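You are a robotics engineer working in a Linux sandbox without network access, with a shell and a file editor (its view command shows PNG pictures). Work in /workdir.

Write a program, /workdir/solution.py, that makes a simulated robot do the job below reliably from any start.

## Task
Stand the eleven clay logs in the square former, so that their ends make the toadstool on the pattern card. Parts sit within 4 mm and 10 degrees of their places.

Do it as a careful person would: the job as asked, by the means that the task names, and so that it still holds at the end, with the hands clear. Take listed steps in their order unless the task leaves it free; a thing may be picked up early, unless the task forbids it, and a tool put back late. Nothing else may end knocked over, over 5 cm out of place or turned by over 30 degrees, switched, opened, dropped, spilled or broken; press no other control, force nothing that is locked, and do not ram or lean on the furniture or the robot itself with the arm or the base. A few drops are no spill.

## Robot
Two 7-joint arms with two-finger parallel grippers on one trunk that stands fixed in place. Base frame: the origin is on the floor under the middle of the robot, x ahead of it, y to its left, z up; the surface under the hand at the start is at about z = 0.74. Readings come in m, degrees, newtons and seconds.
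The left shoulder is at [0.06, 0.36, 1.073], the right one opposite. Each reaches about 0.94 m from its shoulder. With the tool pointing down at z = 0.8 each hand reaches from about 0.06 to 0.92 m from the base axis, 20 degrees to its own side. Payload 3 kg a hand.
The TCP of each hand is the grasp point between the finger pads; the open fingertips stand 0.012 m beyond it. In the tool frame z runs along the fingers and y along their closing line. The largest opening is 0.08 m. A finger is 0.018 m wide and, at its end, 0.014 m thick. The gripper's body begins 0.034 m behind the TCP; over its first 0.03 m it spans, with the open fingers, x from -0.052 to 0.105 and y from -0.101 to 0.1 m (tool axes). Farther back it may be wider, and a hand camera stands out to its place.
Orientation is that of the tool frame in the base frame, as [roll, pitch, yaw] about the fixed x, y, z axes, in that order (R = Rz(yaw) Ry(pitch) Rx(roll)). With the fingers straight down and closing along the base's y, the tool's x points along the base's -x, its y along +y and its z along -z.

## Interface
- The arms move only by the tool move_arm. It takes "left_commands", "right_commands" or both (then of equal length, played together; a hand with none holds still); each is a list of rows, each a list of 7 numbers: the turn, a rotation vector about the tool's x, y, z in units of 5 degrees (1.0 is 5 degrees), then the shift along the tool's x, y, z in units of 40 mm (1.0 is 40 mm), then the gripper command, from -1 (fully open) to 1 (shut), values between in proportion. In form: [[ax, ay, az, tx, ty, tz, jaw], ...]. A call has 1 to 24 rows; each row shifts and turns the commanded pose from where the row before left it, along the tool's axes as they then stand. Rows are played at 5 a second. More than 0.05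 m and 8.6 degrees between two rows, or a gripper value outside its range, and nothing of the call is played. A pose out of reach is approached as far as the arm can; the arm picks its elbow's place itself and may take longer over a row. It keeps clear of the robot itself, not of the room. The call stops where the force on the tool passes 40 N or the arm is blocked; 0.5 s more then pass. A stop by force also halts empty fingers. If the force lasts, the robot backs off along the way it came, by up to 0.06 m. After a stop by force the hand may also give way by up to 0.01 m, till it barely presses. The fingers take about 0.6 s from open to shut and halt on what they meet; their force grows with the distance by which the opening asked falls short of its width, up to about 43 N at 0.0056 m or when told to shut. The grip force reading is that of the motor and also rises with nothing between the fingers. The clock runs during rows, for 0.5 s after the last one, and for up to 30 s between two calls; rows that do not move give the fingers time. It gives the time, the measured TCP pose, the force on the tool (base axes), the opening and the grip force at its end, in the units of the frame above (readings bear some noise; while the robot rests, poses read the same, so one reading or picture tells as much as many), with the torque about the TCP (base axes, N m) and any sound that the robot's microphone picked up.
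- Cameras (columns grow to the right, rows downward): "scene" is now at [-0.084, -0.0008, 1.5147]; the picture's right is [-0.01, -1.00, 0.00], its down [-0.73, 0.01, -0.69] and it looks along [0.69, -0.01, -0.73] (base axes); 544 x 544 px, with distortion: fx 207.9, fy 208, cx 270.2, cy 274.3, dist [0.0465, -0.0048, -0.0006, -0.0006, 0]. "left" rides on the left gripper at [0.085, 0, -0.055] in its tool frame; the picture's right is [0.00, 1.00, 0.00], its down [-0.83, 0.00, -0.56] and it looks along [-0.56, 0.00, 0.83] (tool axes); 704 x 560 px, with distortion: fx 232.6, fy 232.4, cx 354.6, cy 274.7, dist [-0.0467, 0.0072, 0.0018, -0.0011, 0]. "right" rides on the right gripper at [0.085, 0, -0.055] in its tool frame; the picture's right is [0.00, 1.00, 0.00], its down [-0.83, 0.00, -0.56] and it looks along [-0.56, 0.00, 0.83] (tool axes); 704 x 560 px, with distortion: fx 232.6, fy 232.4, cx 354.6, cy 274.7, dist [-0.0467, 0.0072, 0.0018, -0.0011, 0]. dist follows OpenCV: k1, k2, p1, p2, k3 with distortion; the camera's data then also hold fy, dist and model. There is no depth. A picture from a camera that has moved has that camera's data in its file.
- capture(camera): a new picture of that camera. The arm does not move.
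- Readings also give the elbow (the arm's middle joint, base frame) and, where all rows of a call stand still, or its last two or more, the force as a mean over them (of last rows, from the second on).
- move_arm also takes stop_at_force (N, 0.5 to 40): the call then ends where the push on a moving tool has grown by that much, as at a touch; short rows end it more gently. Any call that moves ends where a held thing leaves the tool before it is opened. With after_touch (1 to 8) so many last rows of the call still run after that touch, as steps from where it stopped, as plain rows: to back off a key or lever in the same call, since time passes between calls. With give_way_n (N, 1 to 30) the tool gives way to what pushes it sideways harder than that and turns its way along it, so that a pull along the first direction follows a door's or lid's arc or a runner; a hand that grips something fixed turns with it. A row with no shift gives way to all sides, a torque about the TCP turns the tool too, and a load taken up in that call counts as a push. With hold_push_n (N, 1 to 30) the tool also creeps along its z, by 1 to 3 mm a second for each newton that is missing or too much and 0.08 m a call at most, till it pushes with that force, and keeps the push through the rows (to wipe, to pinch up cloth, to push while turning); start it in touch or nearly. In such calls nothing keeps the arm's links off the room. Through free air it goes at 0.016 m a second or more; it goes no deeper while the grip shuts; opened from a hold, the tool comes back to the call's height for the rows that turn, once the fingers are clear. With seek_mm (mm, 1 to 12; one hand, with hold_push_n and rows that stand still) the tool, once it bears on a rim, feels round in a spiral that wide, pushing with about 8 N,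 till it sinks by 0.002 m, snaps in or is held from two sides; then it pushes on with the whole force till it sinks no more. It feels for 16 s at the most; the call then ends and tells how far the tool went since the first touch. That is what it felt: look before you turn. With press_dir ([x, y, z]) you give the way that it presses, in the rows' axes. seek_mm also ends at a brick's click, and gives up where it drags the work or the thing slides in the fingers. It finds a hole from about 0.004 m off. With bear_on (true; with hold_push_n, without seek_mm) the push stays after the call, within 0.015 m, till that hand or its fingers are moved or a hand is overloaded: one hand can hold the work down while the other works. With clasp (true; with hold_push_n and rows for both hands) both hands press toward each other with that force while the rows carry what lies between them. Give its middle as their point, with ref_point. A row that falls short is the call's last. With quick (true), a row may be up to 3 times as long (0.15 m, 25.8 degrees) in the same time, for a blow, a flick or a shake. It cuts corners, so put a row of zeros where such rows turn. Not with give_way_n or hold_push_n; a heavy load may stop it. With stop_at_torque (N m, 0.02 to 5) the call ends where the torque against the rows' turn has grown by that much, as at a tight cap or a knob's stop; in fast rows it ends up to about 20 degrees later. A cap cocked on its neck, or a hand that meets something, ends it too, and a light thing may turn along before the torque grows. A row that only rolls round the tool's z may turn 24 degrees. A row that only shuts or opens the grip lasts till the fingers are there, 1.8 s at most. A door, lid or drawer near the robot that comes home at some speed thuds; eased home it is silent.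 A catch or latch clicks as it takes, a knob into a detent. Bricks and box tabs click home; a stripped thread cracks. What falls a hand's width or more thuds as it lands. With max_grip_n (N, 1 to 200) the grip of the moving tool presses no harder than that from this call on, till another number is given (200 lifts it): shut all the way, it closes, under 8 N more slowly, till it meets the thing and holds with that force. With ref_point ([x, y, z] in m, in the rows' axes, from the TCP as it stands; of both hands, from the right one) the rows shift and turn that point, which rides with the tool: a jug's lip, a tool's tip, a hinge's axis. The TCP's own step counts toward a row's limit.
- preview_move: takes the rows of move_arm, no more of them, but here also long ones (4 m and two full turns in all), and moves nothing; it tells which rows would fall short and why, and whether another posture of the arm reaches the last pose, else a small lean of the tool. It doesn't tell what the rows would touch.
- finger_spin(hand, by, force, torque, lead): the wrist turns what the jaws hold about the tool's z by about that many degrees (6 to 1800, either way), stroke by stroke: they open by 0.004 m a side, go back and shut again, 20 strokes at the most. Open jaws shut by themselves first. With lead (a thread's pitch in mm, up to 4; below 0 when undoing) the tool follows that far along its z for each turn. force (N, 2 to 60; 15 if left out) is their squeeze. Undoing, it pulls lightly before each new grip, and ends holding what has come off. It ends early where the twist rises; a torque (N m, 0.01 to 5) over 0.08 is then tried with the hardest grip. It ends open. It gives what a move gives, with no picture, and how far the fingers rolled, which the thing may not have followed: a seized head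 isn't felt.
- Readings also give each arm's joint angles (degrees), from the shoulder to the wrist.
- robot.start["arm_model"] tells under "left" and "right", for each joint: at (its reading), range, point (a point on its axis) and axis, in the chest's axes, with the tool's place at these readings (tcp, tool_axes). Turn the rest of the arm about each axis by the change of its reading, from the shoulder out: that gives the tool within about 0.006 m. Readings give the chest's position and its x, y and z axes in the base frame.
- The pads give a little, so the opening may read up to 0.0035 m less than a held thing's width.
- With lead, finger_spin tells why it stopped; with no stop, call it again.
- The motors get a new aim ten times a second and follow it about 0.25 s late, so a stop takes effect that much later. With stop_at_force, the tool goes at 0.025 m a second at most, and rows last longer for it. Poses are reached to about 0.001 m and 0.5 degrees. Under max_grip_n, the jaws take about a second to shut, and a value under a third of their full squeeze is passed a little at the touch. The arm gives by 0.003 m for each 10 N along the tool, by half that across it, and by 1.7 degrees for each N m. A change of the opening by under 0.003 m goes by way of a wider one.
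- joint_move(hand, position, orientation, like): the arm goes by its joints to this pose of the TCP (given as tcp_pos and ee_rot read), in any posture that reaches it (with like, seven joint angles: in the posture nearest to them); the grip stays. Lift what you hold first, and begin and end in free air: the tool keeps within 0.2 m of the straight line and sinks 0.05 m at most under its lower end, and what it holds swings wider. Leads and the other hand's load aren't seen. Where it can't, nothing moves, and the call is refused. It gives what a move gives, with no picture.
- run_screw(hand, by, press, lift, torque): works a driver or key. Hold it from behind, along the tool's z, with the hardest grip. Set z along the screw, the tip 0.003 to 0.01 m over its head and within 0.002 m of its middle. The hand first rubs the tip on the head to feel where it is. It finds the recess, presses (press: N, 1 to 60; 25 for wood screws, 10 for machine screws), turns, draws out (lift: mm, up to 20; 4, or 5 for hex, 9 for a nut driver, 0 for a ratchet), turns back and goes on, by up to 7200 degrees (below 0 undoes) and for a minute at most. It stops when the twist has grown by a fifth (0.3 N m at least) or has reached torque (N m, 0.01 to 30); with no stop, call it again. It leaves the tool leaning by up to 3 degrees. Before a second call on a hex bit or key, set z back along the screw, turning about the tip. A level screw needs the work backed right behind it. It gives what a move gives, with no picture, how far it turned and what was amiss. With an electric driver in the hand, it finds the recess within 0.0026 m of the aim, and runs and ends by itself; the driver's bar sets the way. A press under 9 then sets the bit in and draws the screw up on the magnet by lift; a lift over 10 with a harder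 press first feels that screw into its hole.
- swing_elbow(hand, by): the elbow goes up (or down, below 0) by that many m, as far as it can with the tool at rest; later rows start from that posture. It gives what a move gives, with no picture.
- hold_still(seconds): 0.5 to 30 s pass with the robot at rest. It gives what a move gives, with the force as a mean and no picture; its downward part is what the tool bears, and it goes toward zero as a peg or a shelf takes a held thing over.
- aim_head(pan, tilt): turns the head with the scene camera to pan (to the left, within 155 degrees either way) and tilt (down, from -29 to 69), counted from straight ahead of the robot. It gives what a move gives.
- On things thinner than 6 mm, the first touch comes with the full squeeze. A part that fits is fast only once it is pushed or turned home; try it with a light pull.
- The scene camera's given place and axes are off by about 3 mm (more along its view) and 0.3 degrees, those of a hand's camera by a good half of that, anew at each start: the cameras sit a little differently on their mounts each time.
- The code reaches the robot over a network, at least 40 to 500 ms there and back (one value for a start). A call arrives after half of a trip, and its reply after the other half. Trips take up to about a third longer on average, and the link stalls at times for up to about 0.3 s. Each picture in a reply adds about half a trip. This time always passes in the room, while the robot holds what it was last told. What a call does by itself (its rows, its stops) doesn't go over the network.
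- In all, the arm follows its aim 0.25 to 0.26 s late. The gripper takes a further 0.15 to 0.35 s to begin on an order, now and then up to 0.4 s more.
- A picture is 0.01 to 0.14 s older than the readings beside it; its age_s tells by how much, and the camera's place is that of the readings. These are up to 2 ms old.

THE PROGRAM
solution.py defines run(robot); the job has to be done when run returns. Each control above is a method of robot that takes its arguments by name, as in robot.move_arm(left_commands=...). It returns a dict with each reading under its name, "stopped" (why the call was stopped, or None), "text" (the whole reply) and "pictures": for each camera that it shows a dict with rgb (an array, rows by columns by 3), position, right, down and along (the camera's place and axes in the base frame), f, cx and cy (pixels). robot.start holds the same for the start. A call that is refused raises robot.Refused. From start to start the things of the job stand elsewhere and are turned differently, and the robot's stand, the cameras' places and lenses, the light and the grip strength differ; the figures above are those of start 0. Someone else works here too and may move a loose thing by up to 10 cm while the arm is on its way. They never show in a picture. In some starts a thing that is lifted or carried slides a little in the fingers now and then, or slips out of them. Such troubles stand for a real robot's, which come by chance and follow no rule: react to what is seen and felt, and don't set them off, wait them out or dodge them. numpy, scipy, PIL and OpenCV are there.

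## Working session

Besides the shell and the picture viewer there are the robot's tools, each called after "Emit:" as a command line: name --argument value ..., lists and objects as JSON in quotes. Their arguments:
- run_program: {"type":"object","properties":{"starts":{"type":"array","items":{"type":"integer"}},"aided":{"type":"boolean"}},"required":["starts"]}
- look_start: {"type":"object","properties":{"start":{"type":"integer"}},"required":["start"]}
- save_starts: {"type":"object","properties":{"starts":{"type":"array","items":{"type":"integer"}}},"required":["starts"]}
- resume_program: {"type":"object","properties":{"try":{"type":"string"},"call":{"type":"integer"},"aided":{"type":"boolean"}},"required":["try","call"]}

Start 0 reads:
time: 0.0
left_tcp_pos: [0.5755, 0.3727, 0.9835]
left_ee_rot: [180.0, 0.0, 180.0]
left_wrist_force: [-0.1, 0.5, -0.9]
left_torque: [0.02, 0.02, 0.03]
left_grip_width: 0.08
left_gripper_force: 0.0
left_joint angles: [-1.4, 1.0, 0.0, 131.2, 0.0, 47.8, -1.4]
left_elbow: [0.1492, 0.3608, 1.3862]
right_tcp_pos: [0.5509, -0.1303, 1.0311]
right_ee_rot: [180.0, 0.0, -180.0]
right_wrist_force: [-0.3, 0.6, -0.4]
right_torque: [-0.01, 0.0, 0.02]
right_grip_width: 0.0799
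right_gripper_force: 0.1
right_joint angles: [20.7, 1.4, 4.4, 123.0, -0.1, 55.6, 25.1]
right_elbow: [0.1427, -0.3214, 1.3838]
chest position: [0.0001, -0.0001, 1.0732]
chest axes: [[1.0, 0.0004, 0.0], [-0.0004, 1.0, 0.0], [0.0, 0.0, 1.0]]
head pan, tilt: [-0.6, 46.7]
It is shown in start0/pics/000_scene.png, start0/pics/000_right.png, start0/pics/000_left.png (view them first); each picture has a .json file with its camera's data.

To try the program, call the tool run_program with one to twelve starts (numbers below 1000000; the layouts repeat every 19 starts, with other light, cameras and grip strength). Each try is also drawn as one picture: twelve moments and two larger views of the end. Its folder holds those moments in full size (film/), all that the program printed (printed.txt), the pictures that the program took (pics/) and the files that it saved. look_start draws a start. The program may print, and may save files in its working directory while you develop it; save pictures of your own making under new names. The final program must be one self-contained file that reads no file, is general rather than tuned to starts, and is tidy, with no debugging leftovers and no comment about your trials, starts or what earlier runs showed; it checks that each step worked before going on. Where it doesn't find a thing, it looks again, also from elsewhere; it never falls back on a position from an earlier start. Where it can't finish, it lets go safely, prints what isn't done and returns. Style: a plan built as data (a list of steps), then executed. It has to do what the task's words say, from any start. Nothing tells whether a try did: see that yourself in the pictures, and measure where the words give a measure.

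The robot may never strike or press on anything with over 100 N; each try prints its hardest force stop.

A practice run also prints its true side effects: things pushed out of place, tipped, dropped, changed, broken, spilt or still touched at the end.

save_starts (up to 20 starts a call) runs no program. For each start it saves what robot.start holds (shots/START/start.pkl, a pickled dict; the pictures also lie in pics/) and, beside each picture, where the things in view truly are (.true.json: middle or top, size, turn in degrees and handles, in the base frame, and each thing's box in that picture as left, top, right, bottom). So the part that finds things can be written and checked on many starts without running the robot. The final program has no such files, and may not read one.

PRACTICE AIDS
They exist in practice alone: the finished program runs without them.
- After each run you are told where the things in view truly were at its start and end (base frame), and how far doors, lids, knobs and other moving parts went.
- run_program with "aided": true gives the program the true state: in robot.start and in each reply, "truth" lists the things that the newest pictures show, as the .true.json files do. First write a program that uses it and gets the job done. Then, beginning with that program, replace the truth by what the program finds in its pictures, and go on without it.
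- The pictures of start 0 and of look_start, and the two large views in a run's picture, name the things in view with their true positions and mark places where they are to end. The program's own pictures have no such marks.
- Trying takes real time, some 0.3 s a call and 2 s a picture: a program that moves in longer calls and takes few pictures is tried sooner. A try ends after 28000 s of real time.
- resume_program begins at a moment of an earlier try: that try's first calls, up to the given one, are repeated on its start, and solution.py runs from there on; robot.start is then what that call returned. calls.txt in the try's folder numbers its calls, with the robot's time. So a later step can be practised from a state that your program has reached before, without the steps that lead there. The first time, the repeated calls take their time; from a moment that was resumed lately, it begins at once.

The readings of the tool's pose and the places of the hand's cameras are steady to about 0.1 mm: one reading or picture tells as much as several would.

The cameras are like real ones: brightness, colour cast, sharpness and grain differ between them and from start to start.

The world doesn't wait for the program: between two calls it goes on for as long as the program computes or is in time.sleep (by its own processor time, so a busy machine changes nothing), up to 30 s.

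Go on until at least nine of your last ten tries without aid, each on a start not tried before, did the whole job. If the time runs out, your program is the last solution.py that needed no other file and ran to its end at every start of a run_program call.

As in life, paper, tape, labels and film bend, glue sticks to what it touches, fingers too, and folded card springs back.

```bash
cd /workdir; ls -laR . | head -50; for f in start0/pics/*.json; do echo $f; cat $f; echo; done; nproc; free -g; python3 -c "import sys,cv2,numpy,scipy;print(sys.version,cv2.__version__,numpy.__version__,scipy.__version__)"
```

```text
.:
total 16
drwxr-xr-x  4 agent agent 4096 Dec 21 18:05 .
drwxr-xr-x 22 root  root  4096 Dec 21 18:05 ..
drwxr-xr-x  2 agent agent 4096 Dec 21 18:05 pics
drwxr-xr-x  3 agent agent 4096 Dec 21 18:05 start0

./pics:
total 8
drwxr-xr-x 2 agent agent 4096 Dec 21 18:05 .
drwxr-xr-x 4 agent agent 4096 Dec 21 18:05 ..

./start0:
total 12
drwxr-xr-x 3 agent agent 4096 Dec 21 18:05 .
drwxr-xr-x 4 agent agent 4096 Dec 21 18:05 ..
drwxr-xr-x 2 agent agent 4096 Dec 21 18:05 pics

./start0/pics:
total 1280
drwxr-xr-x 2 agent agent   4096 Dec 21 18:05 .
drwxr-xr-x 3 agent agent   4096 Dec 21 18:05 ..
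-rw-r--r-- 1 agent agent    273 Jan  1  1970 000_left.json
-rw-r--r-- 1 agent agent 469361 Jan  1  1970 000_left.png
-rw-r--r-- 1 agent agent    275 Jan  1  1970 000_right.json
-rw-r--r-- 1 agent agent 458953 Jan  1  1970 000_right.png
-rw-r--r-- 1 agent agent    277 Jan  1  1970 000_scene.json
-rw-r--r-- 1 agent agent 355285 Jan  1  1970 000_scene.png
start0/pics/000_left.json
{"position": [0.4901, 0.3727, 1.0376], "right": [-0.002, 1.0, 0.0002], "down": [0.8281, 0.0016, 0.5606], "along": [0.5606, 0.0014, -0.8281], "f": 232.6, "cx": 354.6, "cy": 274.7, "fy": 232.4, "dist": [-0.0467, 0.0072, 0.0018, -0.0011, 0], "model": "radial", "age_s": 0.043}
start0/pics/000_right.json
{"position": [0.4658, -0.1313, 1.0863], "right": [-0.0025, 1.0, 0.0001], "down": [0.8279, 0.0021, 0.5608], "along": [0.5608, 0.0014, -0.8279], "f": 232.6, "cx": 354.6, "cy": 274.7, "fy": 232.4, "dist": [-0.0467, 0.0072, 0.0018, -0.0011, 0], "model": "radial", "age_s": 0.045}
start0/pics/000_scene.json
{"position": [-0.084, -0.0008, 1.5147], "right": [-0.0092, -1.0, 0.0], "down": [-0.7275, 0.0067, -0.6861], "along": [0.6861, -0.0063, -0.7275], "f": 207.9, "cx": 270.2, "cy": 274.3, "fy": 208.0, "dist": [0.0465, -0.0048, -0.0006, -0.0006, 0], "model": "radial", "age_s": 0.045}
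2
               total        used        free      shared  buff/cache   available
Mem:               3           0           3           0           0           3
Swap:              0           0           0
3.13.15 (main, Aug  5 2026, 12:25:43) [GCC 15.3.0] 4.12.0 2.3.5 1.16.1
```

View /workdir/start0/pics/000_scene.png

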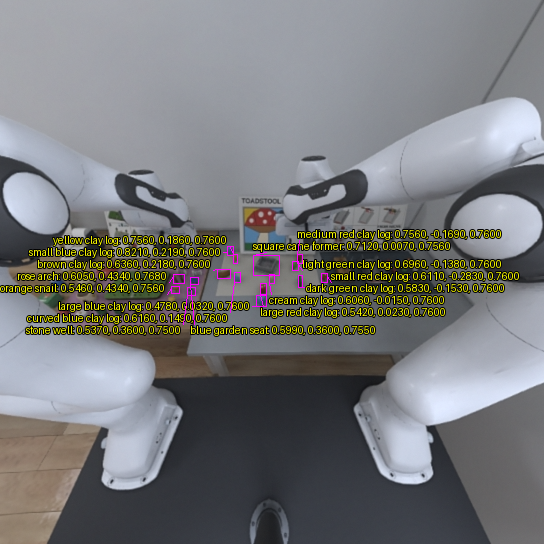

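View /workdir/start0/pics/000_right.png

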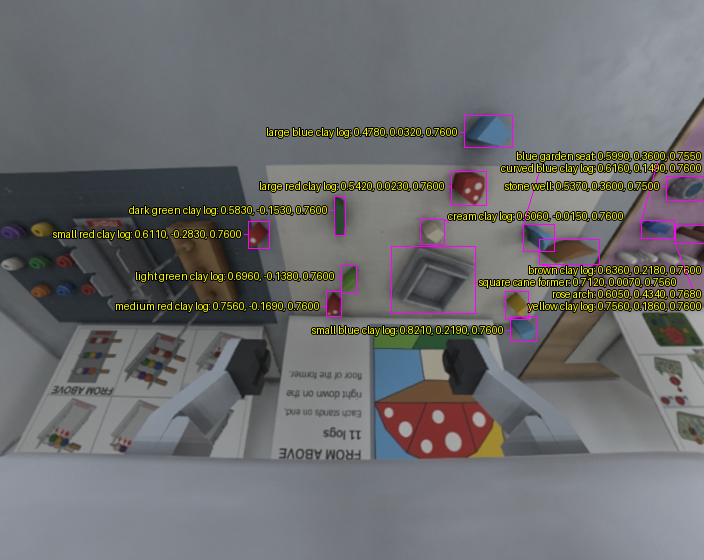

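View /workdir/start0/pics/000_left.png

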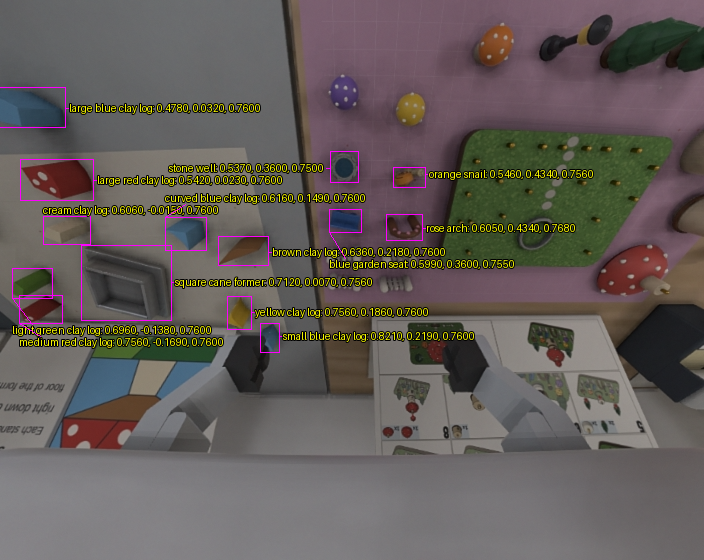

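Emit:
save_starts --starts '[0,1,2,3,4,5,6,7,8,9,10,11,12,13,14,15,16,17,18]'

```text
shots/0: start.pkl, pics/000_scene.true.json, pics/000_right.true.json, pics/000_left.true.json
shots/1: start.pkl, pics/000_scene.true.json, pics/000_right.true.json, pics/000_left.true.json
shots/2: start.pkl, pics/000_scene.true.json, pics/000_right.true.json, pics/000_left.true.json
shots/3: start.pkl, pics/000_scene.true.json, pics/000_right.true.json, pics/000_left.true.json
shots/4: start.pkl, pics/000_scene.true.json, pics/000_right.true.json, pics/000_left.true.json
shots/5: start.pkl, pics/000_scene.true.json, pics/000_right.true.json, pics/000_left.true.json
shots/6: start.pkl, pics/000_scene.true.json, pics/000_right.true.json, pics/000_left.true.json
shots/7: start.pkl, pics/000_scene.true.json, pics/000_right.true.json, pics/000_left.true.json
shots/8: start.pkl, pics/000_scene.true.json, pics/000_right.true.json, pics/000_left.true.json
shots/9: start.pkl, pics/000_scene.true.json, pics/000_right.true.json, pics/000_left.true.json
shots/10: start.pkl, pics/000_scene.true.json, pics/000_right.true.json, pics/000_left.true.json
shots/11: start.pkl, pics/000_scene.true.json, pics/000_right.true.json, pics/000_left.true.json
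shots/12: start.pkl, pics/000_scene.true.json, pics/000_right.true.json, pics/000_left.true.json
shots/13: start.pkl, pics/000_scene.true.json, pics/000_right.true.json, pics/000_left.true.json
shots/14: start.pkl, pics/000_scene.true.json, pics/000_right.true.json, pics/000_left.true.json
shots/15: start.pkl, pics/000_scene.true.json, pics/000_right.true.json, pics/000_left.true.json
shots/16: start.pkl, pics/000_scene.true.json, pics/000_right.true.json, pics/000_left.true.json
shots/17: start.pkl, pics/000_scene.true.json, pics/000_right.true.json, pics/000_left.true.json
shots/18: start.pkl, pics/000_scene.true.json, pics/000_right.true.json, pics/000_left.true.json
```

```bash
cd /workdir; ls -la shots/0 shots/0/pics; cat shots/0/pics/000_right.true.json; echo; python3 -c "
import pickle
s=pickle.load(open('shots/0/start.pkl','rb'))
for k,v in s.items():
    if k=='pictures':
        for c,p in v.items(): print(c,{a:(b if a!='rgb' else b.shape) for a,b in p.items()})
    else: print(k,':',v)
"
```

```text
shots/0:
total 3196
drwxr-xr-x  3 agent agent    4096 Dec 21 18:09 .
drwxr-xr-x 21 agent agent    4096 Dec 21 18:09 ..
drwxr-xr-x  2 agent agent    4096 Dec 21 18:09 pics
-rw-r--r--  1 agent agent 3258287 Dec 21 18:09 start.pkl

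shots/0/pics:
total 1264
drwxr-xr-x 2 agent agent   4096 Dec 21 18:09 .
drwxr-xr-x 3 agent agent   4096 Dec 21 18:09 ..
-rw-r--r-- 1 agent agent    273 Jan  1  1970 000_left.json
-rw-r--r-- 1 agent agent 465207 Jan  1  1970 000_left.png
-rw-r--r-- 1 agent agent   2752 Jan  1  1970 000_left.true.json
-rw-r--r-- 1 agent agent    275 Jan  1  1970 000_right.json
-rw-r--r-- 1 agent agent 446435 Jan  1  1970 000_right.png
-rw-r--r-- 1 agent agent   2793 Jan  1  1970 000_right.true.json
-rw-r--r-- 1 agent agent    277 Jan  1  1970 000_scene.json
-rw-r--r-- 1 agent agent 344106 Jan  1  1970 000_scene.png
-rw-r--r-- 1 agent agent   2822 Jan  1  1970 000_scene.true.json
{"time_s": 0.0, "things": [{"name": "square cane former", "centre": [0.712, 0.007, 0.756], "size": [0.11, 0.11, 0.032], "yaw": 70.0, "tilt": 0, "foot_top_z": [0.74, 0.772], "box": [391, 246, 475, 313]}, {"name": "dark green clay log", "centre": [0.583, -0.153, 0.76], "size": [0.047, 0.012, 0.04], "yaw": -179.0, "tilt": 0, "foot_top_z": [0.74, 0.78], "box": [334, 196, 345, 235]}, {"name": "light green clay log", "centre": [0.696, -0.138, 0.76], "size": [0.032, 0.012, 0.04], "yaw": -43.0, "tilt": 0, "foot_top_z": [0.74, 0.78], "box": [341, 265, 356, 293]}, {"name": "small blue clay log", "centre": [0.821, 0.219, 0.76], "size": [0.026, 0.029, 0.04], "yaw": 35.0, "tilt": 0, "foot_top_z": [0.74, 0.78], "box": [510, 316, 536, 341]}, {"name": "cream clay log", "centre": [0.606, -0.015, 0.76], "size": [0.021, 0.017, 0.04], "yaw": 57.0, "tilt": 0, "foot_top_z": [0.74, 0.78], "box": [420, 219, 444, 244]}, {"name": "large blue clay log", "centre": [0.478, 0.032, 0.76], "size": [0.029, 0.029, 0.04], "yaw": -125.0, "tilt": 0, "foot_top_z": [0.74, 0.78], "box": [464, 115, 512, 147]}, {"name": "brown clay log", "centre": [0.636,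 0.218, 0.76], "size": [0.064, 0.011, 0.04], "yaw": -69.0, "tilt": 0, "foot_top_z": [0.74, 0.78], "box": [539, 239, 599, 264]}, {"name": "small red clay log", "centre": [0.611, -0.283, 0.76], "size": [0.02, 0.022, 0.04], "yaw": 115.0, "tilt": 0, "foot_top_z": [0.74, 0.78], "box": [248, 221, 269, 248]}, {"name": "large red clay log", "centre": [0.542, 0.023, 0.76], "size": [0.037, 0.028, 0.04], "yaw": -4.0, "tilt": 0, "foot_top_z": [0.74, 0.78], "box": [451, 171, 486, 205]}, {"name": "medium red clay log", "centre": [0.756, -0.169, 0.76], "size": [0.028, 0.023, 0.04], "yaw": -27.0, "tilt": 0, "foot_top_z": [0.74, 0.78], "box": [326, 291, 341, 316]}, {"name": "yellow clay log", "centre": [0.756, 0.186, 0.76], "size": [0.025, 0.025, 0.04], "yaw": 151.0, "tilt": 0, "foot_top_z": [0.74, 0.78], "box": [505, 291, 528, 319]}, {"name": "curved blue clay log", "centre": [0.616, 0.149, 0.76], "size": [0.025, 0.025, 0.04], "yaw": 79.0, "tilt": 0, "foot_top_z": [0.74, 0.78], "box": [523, 224, 554, 251]}, {"name": "rose arch", "centre": [0.605, 0.434, 0.768], "size": [0.04, 0.012, 0.056], "yaw": -82.0, "tilt": 0, "foot_top_z": [0.74, 0.796], "box": [675, 225, 709, 243]}, {"name": "blue garden seat", "centre": [0.599, 0.36, 0.755], "size": [0.036, 0.016, 0.03], "yaw": -102.0, "tilt": 0, "foot_top_z": [0.74, 0.77], "box": [641, 220, 674, 238]}, {"name": "orange snail", "centre": [0.546, 0.434, 0.756], "size": [0.034, 0.012, 0.032], "yaw": -70.0, "tilt": 0, "foot_top_z": [0.74, 0.772]}, {"name": "stone well", "centre": [0.537, 0.36, 0.75], "size": [0.029, 0.029, 0.02], "yaw": -90.0, "tilt": 0, "foot_top_z": [0.74, 0.76], "box": [666, 176, 708, 200]}]}
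stopped : None
text : time: 0.0
left_tcp_pos: [0.5755, 0.3727, 0.9835]
left_ee_rot: [180.0, 0.0, 180.0]
left_wrist_force: [-0.1, 0.5, -0.9]
left_torque: [0.02, 0.02, 0.03]
left_grip_width: 0.08
left_gripper_force: 0.0
left_joint angles: [-1.4, 1.0, 0.0, 131.2, 0.0, 47.8, -1.4]
left_elbow: [0.1492, 0.3608, 1.3862]
right_tcp_pos: [0.5509, -0.1303, 1.0311]
right_ee_rot: [180.0, 0.0, -180.0]
right_wrist_force: [-0.3, 0.6, -0.4]
right_torque: [-0.01, 0.0, 0.02]
right_grip_width: 0.0799
right_gripper_force: 0.1
right_joint angles: [20.7, 1.4, 4.4, 123.0, -0.1, 55.6, 25.1]
right_elbow: [0.1427, -0.3214, 1.3838]
chest position: [0.0001, -0.0001, 1.0732]
chest axes: [[1.0, 0.0004, 0.0], [-0.0004, 1.0, 0.0], [0.0, 0.0, 1.0]]
head pan, tilt: [-0.6, 46.7]
time : 0.0
left_tcp_pos : [0.5755, 0.3727, 0.9835]
left_ee_rot : [180.0, 0.0, 180.0]
left_wrist_force : [-0.1, 0.5, -0.9]
left_torque : [0.02, 0.02, 0.03]
left_grip_width : 0.08
left_gripper_force : 0.0
left_joint angles : [-1.4, 1.0, 0.0, 131.2, 0.0, 47.8, -1.4]
left_elbow : [0.1492, 0.3608, 1.3862]
right_tcp_pos : [0.5509, -0.1303, 1.0311]
right_ee_rot : [180.0, 0.0, -180.0]
right_wrist_force : [-0.3, 0.6, -0.4]
right_torque : [-0.01, 0.0, 0.02]
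right_grip_width : 0.0799
right_gripper_force : 0.1
right_joint angles : [20.7, 1.4, 4.4, 123.0, -0.1, 55.6, 25.1]
right_elbow : [0.1427, -0.3214, 1.3838]
chest position : [0.0001, -0.0001, 1.0732]
chest axes : [[1.0, 0.0004, 0.0], [-0.0004, 1.0, 0.0], [0.0, 0.0, 1.0]]
head pan, tilt : [-0.6, 46.7]
scene {'position': array([-8.4000e-02, -8.0000e-04,  1.5147e+00]), 'right': array([-0.0092, -1.    ,  0.    ]), 'down': array([-0.7275,  0.0067, -0.6861]), 'along': array([ 0.6861, -0.0063, -0.7275]), 'f': 207.9, 'cx': 270.2, 'cy': 274.3, 'fy': 208.0, 'dist': array([ 0.0465, -0.0048, -0.0006, -0.0006,  0.    ]), 'model': 'radial', 'age_s': 0.045, 'rgb': (544, 544, 3)}
right {'position': array([ 0.4658, -0.1313,  1.0863]), 'right': array([-2.5e-03,  1.0e+00,  1.0e-04]), 'down': array([0.8279, 0.0021, 0.5608]), 'along': array([ 0.5608,  0.0014, -0.8279]), 'f': 232.6, 'cx': 354.6, 'cy': 274.7, 'fy': 232.4, 'dist': array([-0.0467,  0.0072,  0.0018, -0.0011,  0.    ]), 'model': 'radial', 'age_s': 0.045, 'rgb': (560, 704, 3)}
left {'position': array([0.4901, 0.3727, 1.0376]), 'right': array([-2.e-03,  1.e+00,  2.e-04]), 'down': array([0.8281, 0.0016, 0.5606]), 'along': array([ 0.5606,  0.0014, -0.8281]), 'f': 232.6, 'cx': 354.6, 'cy': 274.7, 'fy': 232.4, 'dist': array([-0.0467,  0.0072,  0.0018, -0.0011,  0.    ]), 'model': 'radial', 'age_s': 0.043, 'rgb': (560, 704, 3)}
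arm_model : {'left': {'at': [-1.36, 1.01, -0.04, 131.23, 0.0, 47.76, -1.38], 'range': [[-164.0, 164.0], [-99.0, 99.0], [-164.0, 164.0], [6.0, 174.0], [-164.0, 164.0], [-33.0, 179.0], [-209.0, 119.0]], 'point': [[0.06, 0.36, 0.0], [0.06, 0.36, 0.0], [0.0656, 0.3601, 0.316], [0.148, 0.3622, 0.3145], [0.4877, 0.3705, 0.1174], [0.4877, 0.3705, 0.1174], [0.5756, 0.3726, 0.0104]], 'axis': [[0.0, 0.0, -1.0], [-0.0238, 0.9997, 0.0], [-0.0176, -0.0004, -0.9998], [-0.0245, 0.9997, 0.0], [-0.7401, -0.0181, 0.6723], [-0.0245, 0.9997, 0.0], [0.0, 0.0, 1.0]], 'slides': [False, False, False, False, False, False, False], 'tcp': [0.5756, 0.3726, -0.0896], 'tool_axes': [[-1.0, -0.0004, 0.0], [-0.0004, 1.0, 0.0], [0.0, 0.0, -1.0]]}, 'right': {'at': [20.71, 1.41, 4.36, 122.96, -0.13, 55.63, 25.12], 'range': [[-164.0, 164.0], [-99.0, 99.0], [-164.0, 164.0], [6.0, 174.0], [-164.0, 164.0], [-33.0, 179.0], [-209.0, 119.0]], 'point': [[0.06, -0.36, 0.0], [0.06, -0.36, 0.0], [0.0673, -0.3572, 0.3159], [0.142, -0.3223, 0.3139], [0.4712, -0.168, 0.1652], [0.4712, -0.168, 0.1652], [0.5508, -0.1306, 0.0582]], 'axis': [[0.0, 0.0, 1.0], [-0.3536, 0.9354, 0.0], [0.023, 0.0087, 0.9997], [-0.4237, 0.9058, 0.0019], [0.7472, 0.3507, -0.5645], [-0.4249, 0.9053, 0.0], [0.0, 0.0, -1.0]], 'slides': [False, False, False, False, False, False, False], 'tcp': [0.5508, -0.1306, -0.0418], 'tool_axes': [[-1.0, -0.0004, 0.0], [-0.0004, 1.0, 0.0], [0.0, 0.0, -1.0]]}}
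```

```bash
cd /workdir; mkdir -p dev v; cat > dev/mont.py <<'E'
import cv2,numpy as np,json,glob
ims=[]
for s in range(19):
    im=cv2.imread(f'shots/{s}/pics/000_scene.png')
    c=im[170:350,130:410]
    c=cv2.resize(c,None,fx=1.7,fy=1.7,interpolation=cv2.INTER_CUBIC)
    cv2.putText(c,str(s),(5,20),0,0.7,(0,255,255),2)
    ims.append(c)
ims.append(ims[0]*0)
cv2.imwrite('v/scenes.png',np.vstack([np.hstack(ims[i*4:i*4+4]) for i in range(5)]))
for s in range(19):
    T={}
    for c in ['scene','left','right']:
        for t in json.load(open(f'shots/{s}/pics/000_{c}.true.json'))['things']: T[t['name']]=t
    print(s,'; '.join(f"{n.replace(' clay log','')} {t['centre'][0]:.2f},{t['centre'][1]:.2f},{t['yaw']:.0f}" + (f" z{t['foot_top_z']}" if 'former' in n else '')+ (f" TILT{t['tilt']}" if t['tilt'] else '') for n,t in sorted(T.items()) if 'log' in n or 'former' in n), '| others',len(T)-12)
E
python3 dev/mont.py
```

```text
0 brown 0.64,0.22,-69; cream 0.61,-0.01,57; curved blue 0.62,0.15,79; dark green 0.58,-0.15,-179; large blue 0.48,0.03,-125; large red 0.54,0.02,-4; light green 0.70,-0.14,-43; medium red 0.76,-0.17,-27; small blue 0.82,0.22,35; small red 0.61,-0.28,115; square cane former 0.71,0.01,70 z[0.74, 0.772]; yellow 0.76,0.19,151 | others 4
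1 brown 0.57,0.08,103; cream 0.54,0.20,55; curved blue 0.65,0.02,-86; dark green 0.74,0.03,144; large blue 0.75,-0.28,88; large red 0.73,0.23,178; light green 0.66,-0.03,-132; medium red 0.79,-0.19,-116; small blue 0.69,0.15,175; small red 0.72,-0.09,173; square cane former 0.58,-0.19,-118 z[0.74, 0.772]; yellow 0.59,-0.04,151 | others 2
2 brown 0.55,0.04,1; cream 0.61,0.09,77; curved blue 0.47,-0.21,106; dark green 0.58,-0.07,-110; large blue 0.69,-0.14,-89; large red 0.57,0.18,87; light green 0.58,-0.12,173; medium red 0.63,-0.17,-153; small blue 0.78,-0.12,36; small red 0.43,-0.06,-128; square cane former 0.71,0.02,73 z[0.74, 0.772]; yellow 0.82,0.20,-128 | others 3
3 brown 0.60,0.21,-50; cream 0.73,-0.02,91; curved blue 0.59,-0.10,-143; dark green 0.70,0.12,-100; large blue 0.64,0.00,41; large red 0.58,0.01,-3; light green 0.60,0.13,-159; medium red 0.76,-0.07,34; small blue 0.75,0.10,94; small red 0.72,0.02,54; square cane former 0.43,0.00,112 z[0.74, 0.772]; yellow 0.77,0.01,-130 | others 4
4 brown 0.54,0.06,149; cream 0.57,-0.14,156; curved blue 0.46,-0.22,-6; dark green 0.67,-0.24,48; large blue 0.68,-0.37,38; large red 0.62,0.15,-121; light green 0.71,0.10,19; medium red 0.59,-0.09,17; small blue 0.61,-0.01,-54; small red 0.67,0.15,-151; square cane former 0.70,-0.10,-92 z[0.74, 0.772]; yellow 0.79,0.13,-22 | others 3
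5 brown 0.52,-0.04,73; cream 0.83,0.26,83; curved blue 0.61,0.24,-85; dark green 0.66,0.15,-163; large blue 0.83,-0.07,58; large red 0.81,0.21,60; light green 0.81,0.07,-32; medium red 0.68,0.22,-36; small blue 0.54,0.03,-176; small red 0.58,-0.07,-124; square cane former 0.72,0.04,-90 z[0.74, 0.772]; yellow 0.66,-0.11,-92 | others 3
6 brown 0.53,-0.17,145; cream 0.68,-0.28,28; curved blue 0.61,-0.16,93; dark green 0.69,-0.15,179; large blue 0.76,-0.36,-47; large red 0.84,-0.01,156; light green 0.68,-0.20,66; medium red 0.54,-0.01,142; small blue 0.55,0.09,-13; small red 0.82,-0.17,78; square cane former 0.69,-0.02,-111 z[0.74, 0.772]; yellow 0.73,0.11,49 | others 4
7 brown 0.58,0.03,157; cream 0.57,0.08,54; curved blue 0.56,0.15,33; dark green 0.64,0.17,-148; large blue 0.81,-0.08,163; large red 0.75,0.15,167; light green 0.54,0.35,104; medium red 0.64,0.10,117; small blue 0.60,0.25,75; small red 0.69,-0.08,95; square cane former 0.76,0.04,-70 z[0.74, 0.772]; yellow 0.74,0.32,-73 | others 2
8 brown 0.49,0.30,-108; cream 0.50,0.06,-45; curved blue 0.55,0.17,-73; dark green 0.53,-0.11,79; large blue 0.63,-0.18,62; large red 0.69,0.03,166; light green 0.43,0.11,-35; medium red 0.71,-0.16,103; small blue 0.65,-0.06,129; small red 0.69,0.30,56; square cane former 0.70,0.16,-31 z[0.74, 0.772]; yellow 0.76,-0.02,170 | others 2
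9 brown 0.47,-0.06,83; cream 0.67,-0.16,43; curved blue 0.72,-0.22,103; dark green 0.50,-0.25,-166; large blue 0.67,-0.27,-141; large red 0.55,-0.00,69; light green 0.60,0.18,148; medium red 0.68,-0.10,-63; small blue 0.78,-0.03,140; small red 0.60,0.01,-114; square cane former 0.74,0.10,-114 z[0.74, 0.772]; yellow 0.48,0.09,133 | others 2
10 brown 0.53,-0.05,-62; cream 0.73,-0.15,-122; curved blue 0.62,-0.12,54; dark green 0.49,-0.11,-13; large blue 0.80,-0.27,154; large red 0.53,0.22,-129; light green 0.56,0.12,54; medium red 0.63,0.10,-85; small blue 0.76,-0.05,24; small red 0.76,0.01,123; square cane former 0.64,-0.01,101 z[0.74, 0.772]; yellow 0.42,0.07,106 | others 3
11 brown 0.74,0.11,-179; cream 0.75,0.17,82; curved blue 0.71,-0.11,-82; dark green 0.63,0.15,-38; large blue 0.57,0.04,2; large red 0.82,0.27,-59; light green 0.82,-0.10,74; medium red 0.47,0.08,61; small blue 0.80,-0.02,41; small red 0.71,0.29,-92; square cane former 0.69,-0.00,-67 z[0.74, 0.772]; yellow 0.58,0.09,-82 | others 4
12 brown 0.71,0.03,-69; cream 0.74,-0.04,-153; curved blue 0.51,-0.18,35; dark green 0.65,-0.35,108; large blue 0.73,-0.19,-104; large red 0.48,-0.10,-68; light green 0.66,0.03,21; medium red 0.63,-0.27,-98; small blue 0.48,0.05,-127; small red 0.56,-0.18,76; square cane former 0.63,-0.08,13 z[0.74, 0.772]; yellow 0.59,0.02,-167 | others 3
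13 brown 0.45,-0.16,14; cream 0.57,-0.12,-148; curved blue 0.70,-0.23,-159; dark green 0.52,0.01,-40; large blue 0.69,-0.29,157; large red 0.46,0.01,-95; light green 0.58,0.12,74; medium red 0.53,-0.19,-21; small blue 0.64,0.13,88; small red 0.54,-0.30,80; square cane former 0.70,-0.09,154 z[0.74, 0.772]; yellow 0.75,0.07,-66 | others 4
14 brown 0.76,0.04,-121; cream 0.79,-0.09,127; curved blue 0.83,-0.24,-121; dark green 0.65,-0.23,-66; large blue 0.68,-0.05,-179; large red 0.64,0.15,107; light green 0.75,0.11,-129; medium red 0.83,-0.15,29; small blue 0.73,-0.07,16; small red 0.72,-0.25,-105; square cane former 0.53,-0.19,35 z[0.74, 0.772]; yellow 0.68,-0.14,122 | others 4
15 brown 0.87,0.18,117; cream 0.75,-0.07,-94; curved blue 0.77,-0.29,143; dark green 0.55,0.03,176; large blue 0.88,-0.02,-59; large red 0.77,-0.18,101; light green 0.68,0.23,-22; medium red 0.81,-0.09,-40; small blue 0.61,0.19,-65; small red 0.73,0.23,110; square cane former 0.75,0.05,-20 z[0.74, 0.772]; yellow 0.68,-0.09,-63 | others 4
16 brown 0.80,0.03,135; cream 0.74,0.15,-150; curved blue 0.74,-0.37,52; dark green 0.85,-0.06,75; large blue 0.62,-0.27,-174; large red 0.52,0.05,-8; light green 0.68,0.10,133; medium red 0.74,-0.29,15; small blue 0.70,0.03,-85; small red 0.53,-0.16,126; square cane former 0.74,-0.12,-113 z[0.74, 0.772]; yellow 0.61,-0.04,-21 | others 4
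17 brown 0.53,0.10,-5; cream 0.45,-0.10,41; curved blue 0.64,0.14,-99; dark green 0.68,-0.12,88; large blue 0.78,-0.15,-130; large red 0.81,0.11,30; light green 0.76,0.01,142; medium red 0.59,-0.15,150; small blue 0.74,0.16,176; small red 0.70,0.21,-140; square cane former 0.57,0.00,-169 z[0.74, 0.772]; yellow 0.67,0.00,38 | others 3
18 brown 0.75,0.19,94; cream 0.84,0.15,130; curved blue 0.60,-0.14,23; dark green 0.68,0.16,-154; large blue 0.64,-0.00,-54; large red 0.56,0.00,22; light green 0.52,-0.09,-10; medium red 0.61,0.07,60; small blue 0.79,0.07,-117; small red 0.75,-0.12,-35; square cane former 0.76,-0.27,95 z[0.74, 0.772]; yellow 0.71,-0.01,116 | others 4
```

View /workdir/v/scenes.png

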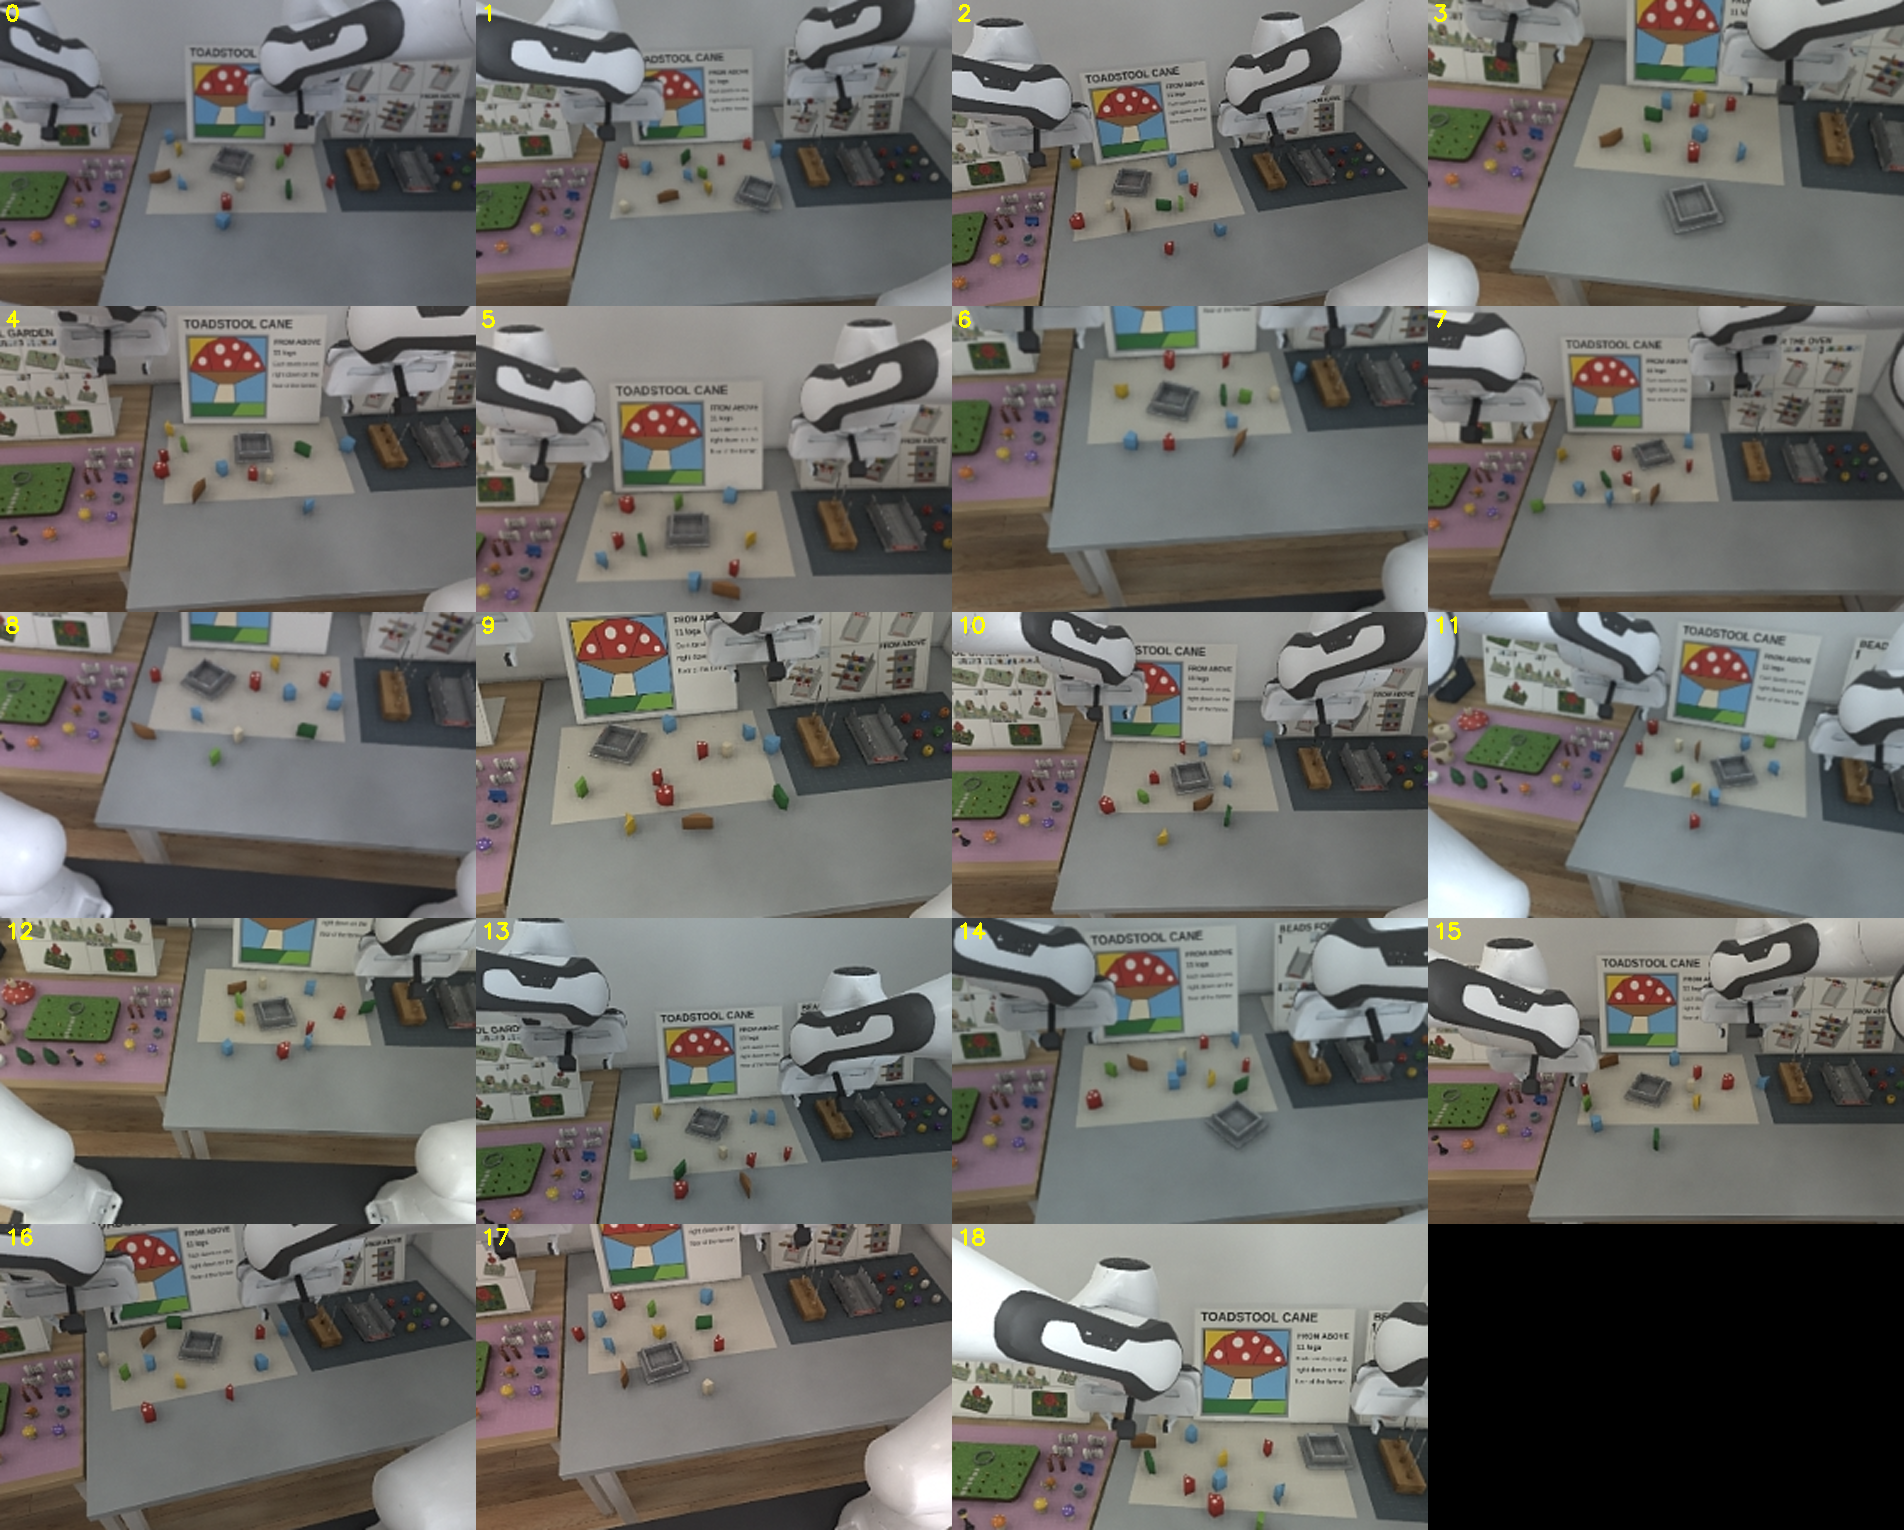

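```bash
cd /workdir; cat > dev/base.py <<'E'
import numpy as np, pickle, math
from scipy.spatial.transform import Rotation as Rot

def pose(r,h):
    return np.array(r[h+'_tcp_pos'],float), Rot.from_euler('xyz',r[h+'_ee_rot'],degrees=True).as_matrix()
def down(yaw,pitch=0):
    # yaw 0: tool x along base -x
    return (Rot.from_euler('z',yaw,degrees=True)*Rot.from_euler('xyz',[180,0,180],degrees=True)*Rot.from_euler('y',pitch,degrees=True)).as_matrix()
def rows(p0,R0,p1,R1,jaw,step=0.04,astep=8):
    rv=Rot.from_matrix(R0.T@R1).as_rotvec()
    n=max(1,int(math.ceil(max(np.linalg.norm(p1-p0)/step,np.degrees(np.linalg.norm(rv))/astep))))
    out=[];R=R0
    for i in range(n):
        out.append(list(np.degrees(rv/n)/5)+list(R.T@(p1-p0)/n/0.04)+[jaw])
        R=R@Rot.from_rotvec(rv/n).as_matrix()
    return [[float(v) for v in r] for r in out]
class B:
    def __init__(s,robot):
        s.robot=robot; s.r=robot.start; s.n=0
    def go(s,h,p,R,jaw=-1,**k):
        p0,R0=pose(s.r,h)
        rs=rows(p0,R0,np.array(p,float),R,jaw)
        while rs:
            s.r=s.robot.move_arm(**{h+'_commands':rs[:24]},**k); rs=rs[24:]
        p1,R1=pose(s.r,h)
        print('go',h,np.round(p,4),'err',np.round((p1-p)*1000,2),np.round(np.degrees(Rot.from_matrix(R1@R.T).as_rotvec()),2),s.r['stopped'],list(s.r['pictures']),s.r['time'])
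    def shot(s,h,tag=''):
        r=s.robot.capture(camera=h)
        pickle.dump((r,s.r),open(f'shot_{s.n:03d}{tag}.pkl','wb')); s.n+=1
        return r
E
cat dev/base.py > solution.py; cat >> solution.py <<'E'
def run(robot):
    b=B(robot)
    print([a for a in dir(robot) if not a.startswith('_')])
    print(robot.start.get('truth'))
    b.go('right',[0.70,0.06,0.92],down(0,-35))
    print(b.r['text'])
    r=b.shot('right'); print(r.keys(), r['text'])
    b.go('right',[0.72,0.06,0.88],down(0,-35)); b.shot('right')
    b.go('right',[0.72,0.007,0.86],down(0,0)); b.shot('right')
    b.go('right',[0.72,0.007,0.82],down(0,0)); b.shot('right')
    b.go('right',[0.76,0.007,0.82],down(0,0)); b.shot('right')
    b.go('right',[0.78,0.007,0.81],down(0,0)); b.shot('right')
    b.go('right',[0.60,0.0,0.82],down(0,0)); b.shot('right')
    b.go('right',[0.60,0.0,0.82],down(0,0),jaw=1); b.shot('right')
    print(b.r['text'])
    b.go('right',[0.60,0.0,0.92],down(0,0),jaw=1)
E
```

```text
(no output)
```

Emit:
run_program --starts '[0]' --aided true

```text
start 0: the program ran to its end; ended at 16 s after 17 calls; force stops 0; side effects: none; picture: runs/002_start0/film.png
truly, at the start (base frame, m): square cane former middle [0.712, 0.007, 0.756], turned 70.0 degrees; dark green clay log middle [0.583, -0.153, 0.76], turned -179.0 degrees; light green clay log middle [0.696, -0.138, 0.76], turned -43.0 degrees; small blue clay log middle [0.821, 0.219, 0.76], turned 35.0 degrees; cream clay log middle [0.606, -0.015, 0.76], turned 57.0 degrees; large blue clay log middle [0.478, 0.032, 0.76], turned -125.0 degrees; brown clay log middle [0.636, 0.218, 0.76], turned -69.0 degrees; small red clay log middle [0.611, -0.283, 0.76], turned 115.0 degrees; large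 red clay log middle [0.542, 0.023, 0.76], turned -4.0 degrees; medium red clay log middle [0.756, -0.169, 0.76], turned -27.0 degrees; yellow clay log middle [0.756, 0.186, 0.76], turned 151.0 degrees; curved blue clay log middle [0.616, 0.149, 0.76], turned 79.0 degrees; rose arch middle [0.605, 0.434, 0.768], turned -82.0 degrees; blue garden seat middle [0.599, 0.36, 0.755], turned -102.0 degrees; orange snail middle [0.546, 0.434, 0.756], turned -70.0 degrees; stone well middle [0.537, 0.36, 0.75], turned -90.0 degrees
truly, at the end (base frame, m): square cane former middle [0.723, 0.084, 0.756], turned 70.0 degrees; dark green clay log middle [0.583, -0.153, 0.76], turned -179.0 degrees; light green clay log middle [0.696, -0.138, 0.76], turned -43.0 degrees; small blue clay log middle [0.821, 0.219, 0.76], turned 35.0 degrees; cream clay log middle [0.606, -0.015, 0.76], turned 57.0 degrees; large blue clay log middle [0.478, 0.032, 0.76], turned -125.0 degrees; brown clay log middle [0.636, 0.218, 0.76], turned -69.0 degrees; small red clay log middle [0.611, -0.283, 0.76], turned 115.0 degrees; large red clay log middle [0.542, 0.023, 0.76], turned -4.0 degrees; medium red clay log middle [0.756, -0.169, 0.76], turned -27.0 degrees; yellow clay log middle [0.756, 0.186, 0.76], turned 151.0 degrees; curved blue clay log middle [0.616, 0.149, 0.76], turned 79.0 degrees; rose arch middle [0.605, 0.434, 0.768], turned -82.0 degrees; blue garden seat middle [0.599, 0.36, 0.755], turned -102.0 degrees; orange snail middle [0.546, 0.434, 0.756], turned -70.0 degrees; stone well middle [0.537, 0.36, 0.75], turned -90.0 degrees
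4, 0.772]}, {'name': 'stone well', 'centre': [0.537, 0.36, 0.75], 'size': [0.029, 0.029, 0.02], 'yaw': -90.0, 'tilt': 0, 'foot_top_z': [0.74, 0.76]}]
go right [0.7  0.06 0.92] err [ 0.6 -0.8 -0.1] [0.16 0.   0.21] None [] 2.8
time: 2.8
left_tcp_pos: [0.5754, 0.3722, 0.9835]
left_ee_rot: [180.0, 0.0, 180.0]
left_wrist_force: [-0.9, 0.7, 0.3]
left_torque: [-0.03, -0.01, -0.01]
left_grip_width: 0.08
left_gripper_force: 0.0
left_joint angles: [-1.3, 1.0, 0.0, 131.3, 0.0, 47.7, -1.3]
left_elbow: [0.1468, 0.3652, 1.3881]
right_tcp_pos: [0.7006, 0.0592, 0.9199]
right_ee_rot: [179.8, 35.0, -179.9]
right_wrist_force: [0.4, -0.8, 0.1]
right_torque: [-0.03, -0.02, 0.0]
right_grip_width: 0.0799
right_gripper_force: 0.0
right_joint angles: [41.3, 38.6, -9.0, 94.3, -38.3, 22.5, 68.1]
right_elbow: [0.2656, -0.1982, 1.2694]
right joints allow a turn about the tool's z of: [110.0, -290.0]
chest position: [0.0001, -0.0001, 1.0732]
chest axes: [[1.0, 0.0, 0.0], [0.0, 1.0, 0.0], [0.0, 0.0, 1.0]]
head pan, tilt: [-0.6, 46.7]
dict_keys(['stopped', 'text', 'taken', 'truth', 'pictures']) taken
go right [0.72 0.06 0.88] err [ 0.   1.  -0.6] [ 0.08  0.1  -0.34] None [] 4.8
go right [0.72  0.007 0.86 ] err [-0.9 -0.8  0.9] [-0.2 -0.1  0.3] None [] 6.7
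go right [0.72  0.007 0.82 ] err [1.7 0.5 0.5] [-0.2 -0.2 -0.2] None [] 8.1
go right [0.76  0.007 0.82 ] err [-0.4 -1.6 -0.6] [-0.1  0.3 -0.2] None [] 9.2
go right [0.78  0.007 0.81 ] err [-3.9  1.6  2.1] [ 0.1 -0.1  0.3] None [] 10.3
go right [0.6  0.   0.82] err [-1.6 -1.1  0.3] [ 0.3 -0.2 -0.3] None [] 12.7
go right [0.6  0.   0.82] err [ 1.   0.2 -0.1] [-0.2 -0.   0.3] None [] 14.2
time: 14.2
left_tcp_pos: [0.5756, 0.3725, 0.9834]
left_ee_rot: [180.0, 0.0, 180.0]
left_wrist_force: [1.0, 0.4, 0.3]
left_torque: [0.01, -0.01, 0.0]
left_grip_width: 0.08
left_gripper_force: 0.1
left_joint angles: [-1.4, 1.0, 0.0, 131.2, 0.0, 47.7, -1.4]
left_elbow: [0.1482, 0.361, 1.3852]
right_tcp_pos: [0.601, 0.0002, 0.8199]
right_ee_rot: [-179.8, 0.0, -179.7]
right_wrist_force: [-0.3, -0.6, -0.5]
right_torque: [-0.02, -0.01, -0.01]
right_grip_width: 0.0
right_gripper_force: 28.4
right_joint angles: [21.8, 38.2, 12.7, 103.6, -12.6, 39.7, 41.3]
right_elbow: [0.2938, -0.2468, 1.2723]
right joints allow a turn about the tool's z of: [110.0, -280.0]
chest position: [0.0001, -0.0001, 1.0732]
chest axes: [[1.0, 0.0, 0.0], [0.0, 1.0, 0.0], [0.0, 0.0, 1.0]]
head pan, tilt: [-0.6, 46.7]
go right [0.6  0.   0.92] err [1.2 1.1 0.6] [-0.1  0.2 -0.3] None [] 15.7
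```

Emit:
look_start --start 3

```text
time: 0.0
left_tcp_pos: [0.5512, 0.3278, 1.0314]
left_ee_rot: [-180.0, 0.0, -180.0]
left_wrist_force: [0.0, 0.1, -0.4]
left_torque: [0.01, -0.01, -0.02]
left_grip_width: 0.0801
left_gripper_force: 0.0
left_joint angles: [1.0, -6.7, 2.8, 132.5, 0.4, 54.2, 3.5]
left_elbow: [0.1046, 0.3574, 1.3943]
right_tcp_pos: [0.5039, -0.1246, 1.0264]
right_ee_rot: [-180.0, 0.0, -180.0]
right_wrist_force: [-0.2, 0.8, 1.1]
right_torque: [0.02, -0.02, 0.03]
right_grip_width: 0.08
right_gripper_force: 0.1
right_joint angles: [22.9, -4.7, 4.9, 131.1, 0.5, 53.6, 27.5]
right_elbow: [0.1105, -0.3331, 1.3959]
chest position: [-0.0001, -0.0001, 1.0729]
chest axes: [[1.0, 0.0004, 0.0], [-0.0004, 1.0, 0.0], [0.0, 0.0, 1.0]]
head pan, tilt: [6.2, 51.7]
pictures: runs/003_start3/pics/000_scene.png, runs/003_start3/pics/000_right.png, runs/003_start3/pics/000_left.png
```

```bash
cd /workdir; ls -R runs/002_start0; cat runs/002_start0/calls.txt; head -c 1500 runs/002_start0/printed.txt
```

```text
runs/002_start0:
calls.txt
film
film.png
pics
printed.txt
shot_000.pkl
shot_001.pkl
shot_002.pkl
shot_003.pkl
shot_004.pkl
shot_005.pkl
shot_006.pkl
shot_007.pkl
solution.py

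runs/002_start0/film:
00_0s.png
01_0s.png
02_7s.png
03_7s.png
04_7s.png
05_7s.png
06_13s.png
07_13s.png
08_13s.png
09_13s.png
10_16s.png
11_16s.png

runs/002_start0/pics:
000_left.json
000_left.png
000_right.json
000_right.png
000_scene.json
000_scene.png
002_right.json
002_right.png
004_right.json
004_right.png
007_right.json
007_right.png
009_right.json
009_right.png
011_right.json
011_right.png
013_right.json
013_right.png
016_right.json
016_right.png
018_right.json
018_right.png
1 2.8 s move_arm
2 2.9 s capture
3 4.8 s move_arm
4 4.9 s capture
5 6.7 s move_arm
6 6.8 s capture
7 8.1 s move_arm
8 8.2 s capture
9 9.2 s move_arm
10 9.3 s capture
11 10.3 s move_arm
12 10.4 s capture
13 12.7 s move_arm
14 12.8 s capture
15 14.2 s move_arm
16 14.2 s capture
17 15.7 s move_arm
['Refused', 'start']
[{'name': 'square cane former', 'centre': [0.712, 0.007, 0.756], 'size': [0.11, 0.11, 0.032], 'yaw': 70.0, 'tilt': 0, 'foot_top_z': [0.74, 0.772]}, {'name': 'dark green clay log', 'centre': [0.583, -0.153, 0.76], 'size': [0.047, 0.012, 0.04], 'yaw': -179.0, 'tilt': 0, 'foot_top_z': [0.74, 0.78]}, {'name': 'light green clay log', 'centre': [0.696, -0.138, 0.76], 'size': [0.032, 0.012, 0.04], 'yaw': -43.0, 'tilt': 0, 'foot_top_z': [0.74, 0.78]}, {'name': 'small blue clay log', 'centre': [0.821, 0.219, 0.76], 'size': [0.026, 0.029, 0.04], 'yaw': 35.0, 'tilt': 0, 'foot_top_z': [0.74, 0.78]}, {'name': 'cream clay log', 'centre': [0.606, -0.015, 0.76], 'size': [0.021, 0.017, 0.04], 'yaw': 57.0, 'tilt': 0, 'foot_top_z': [0.74, 0.78]}, {'name': 'large blue clay log', 'centre': [0.478, 0.032, 0.76], 'size': [0.029, 0.029, 0.04], 'yaw': -125.0, 'tilt': 0, 'foot_top_z': [0.74, 0.78]}, {'name': 'brown clay log', 'centre': [0.636, 0.218, 0.76], 'size': [0.064, 0.011, 0.04], 'yaw': -69.0, 'tilt':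 0, 'foot_top_z': [0.74, 0.78]}, {'name': 'small red clay log', 'centre': [0.611, -0.283, 0.76], 'size': [0.02, 0.022, 0.04], 'yaw': 115.0, 'tilt': 0, 'foot_top_z': [0.74, 0.78]}, {'name': 'large red clay log', 'centre': [0.542, 0.023, 0.76], 'size': [0.037, 0.028, 0.04], 'yaw': -4.0, 'tilt': 0, 'foot_top_z': [0.74, 0.78]}, {'name': 'medium red clay log', 'centre': [0.756, -0.169, 0.76], 'size': [0.028, 0.023, 0.04], 'yaw': -27.0, 'tilt': 0, 'foot_top_z': [0.74, 0.78]}, {'name'
```

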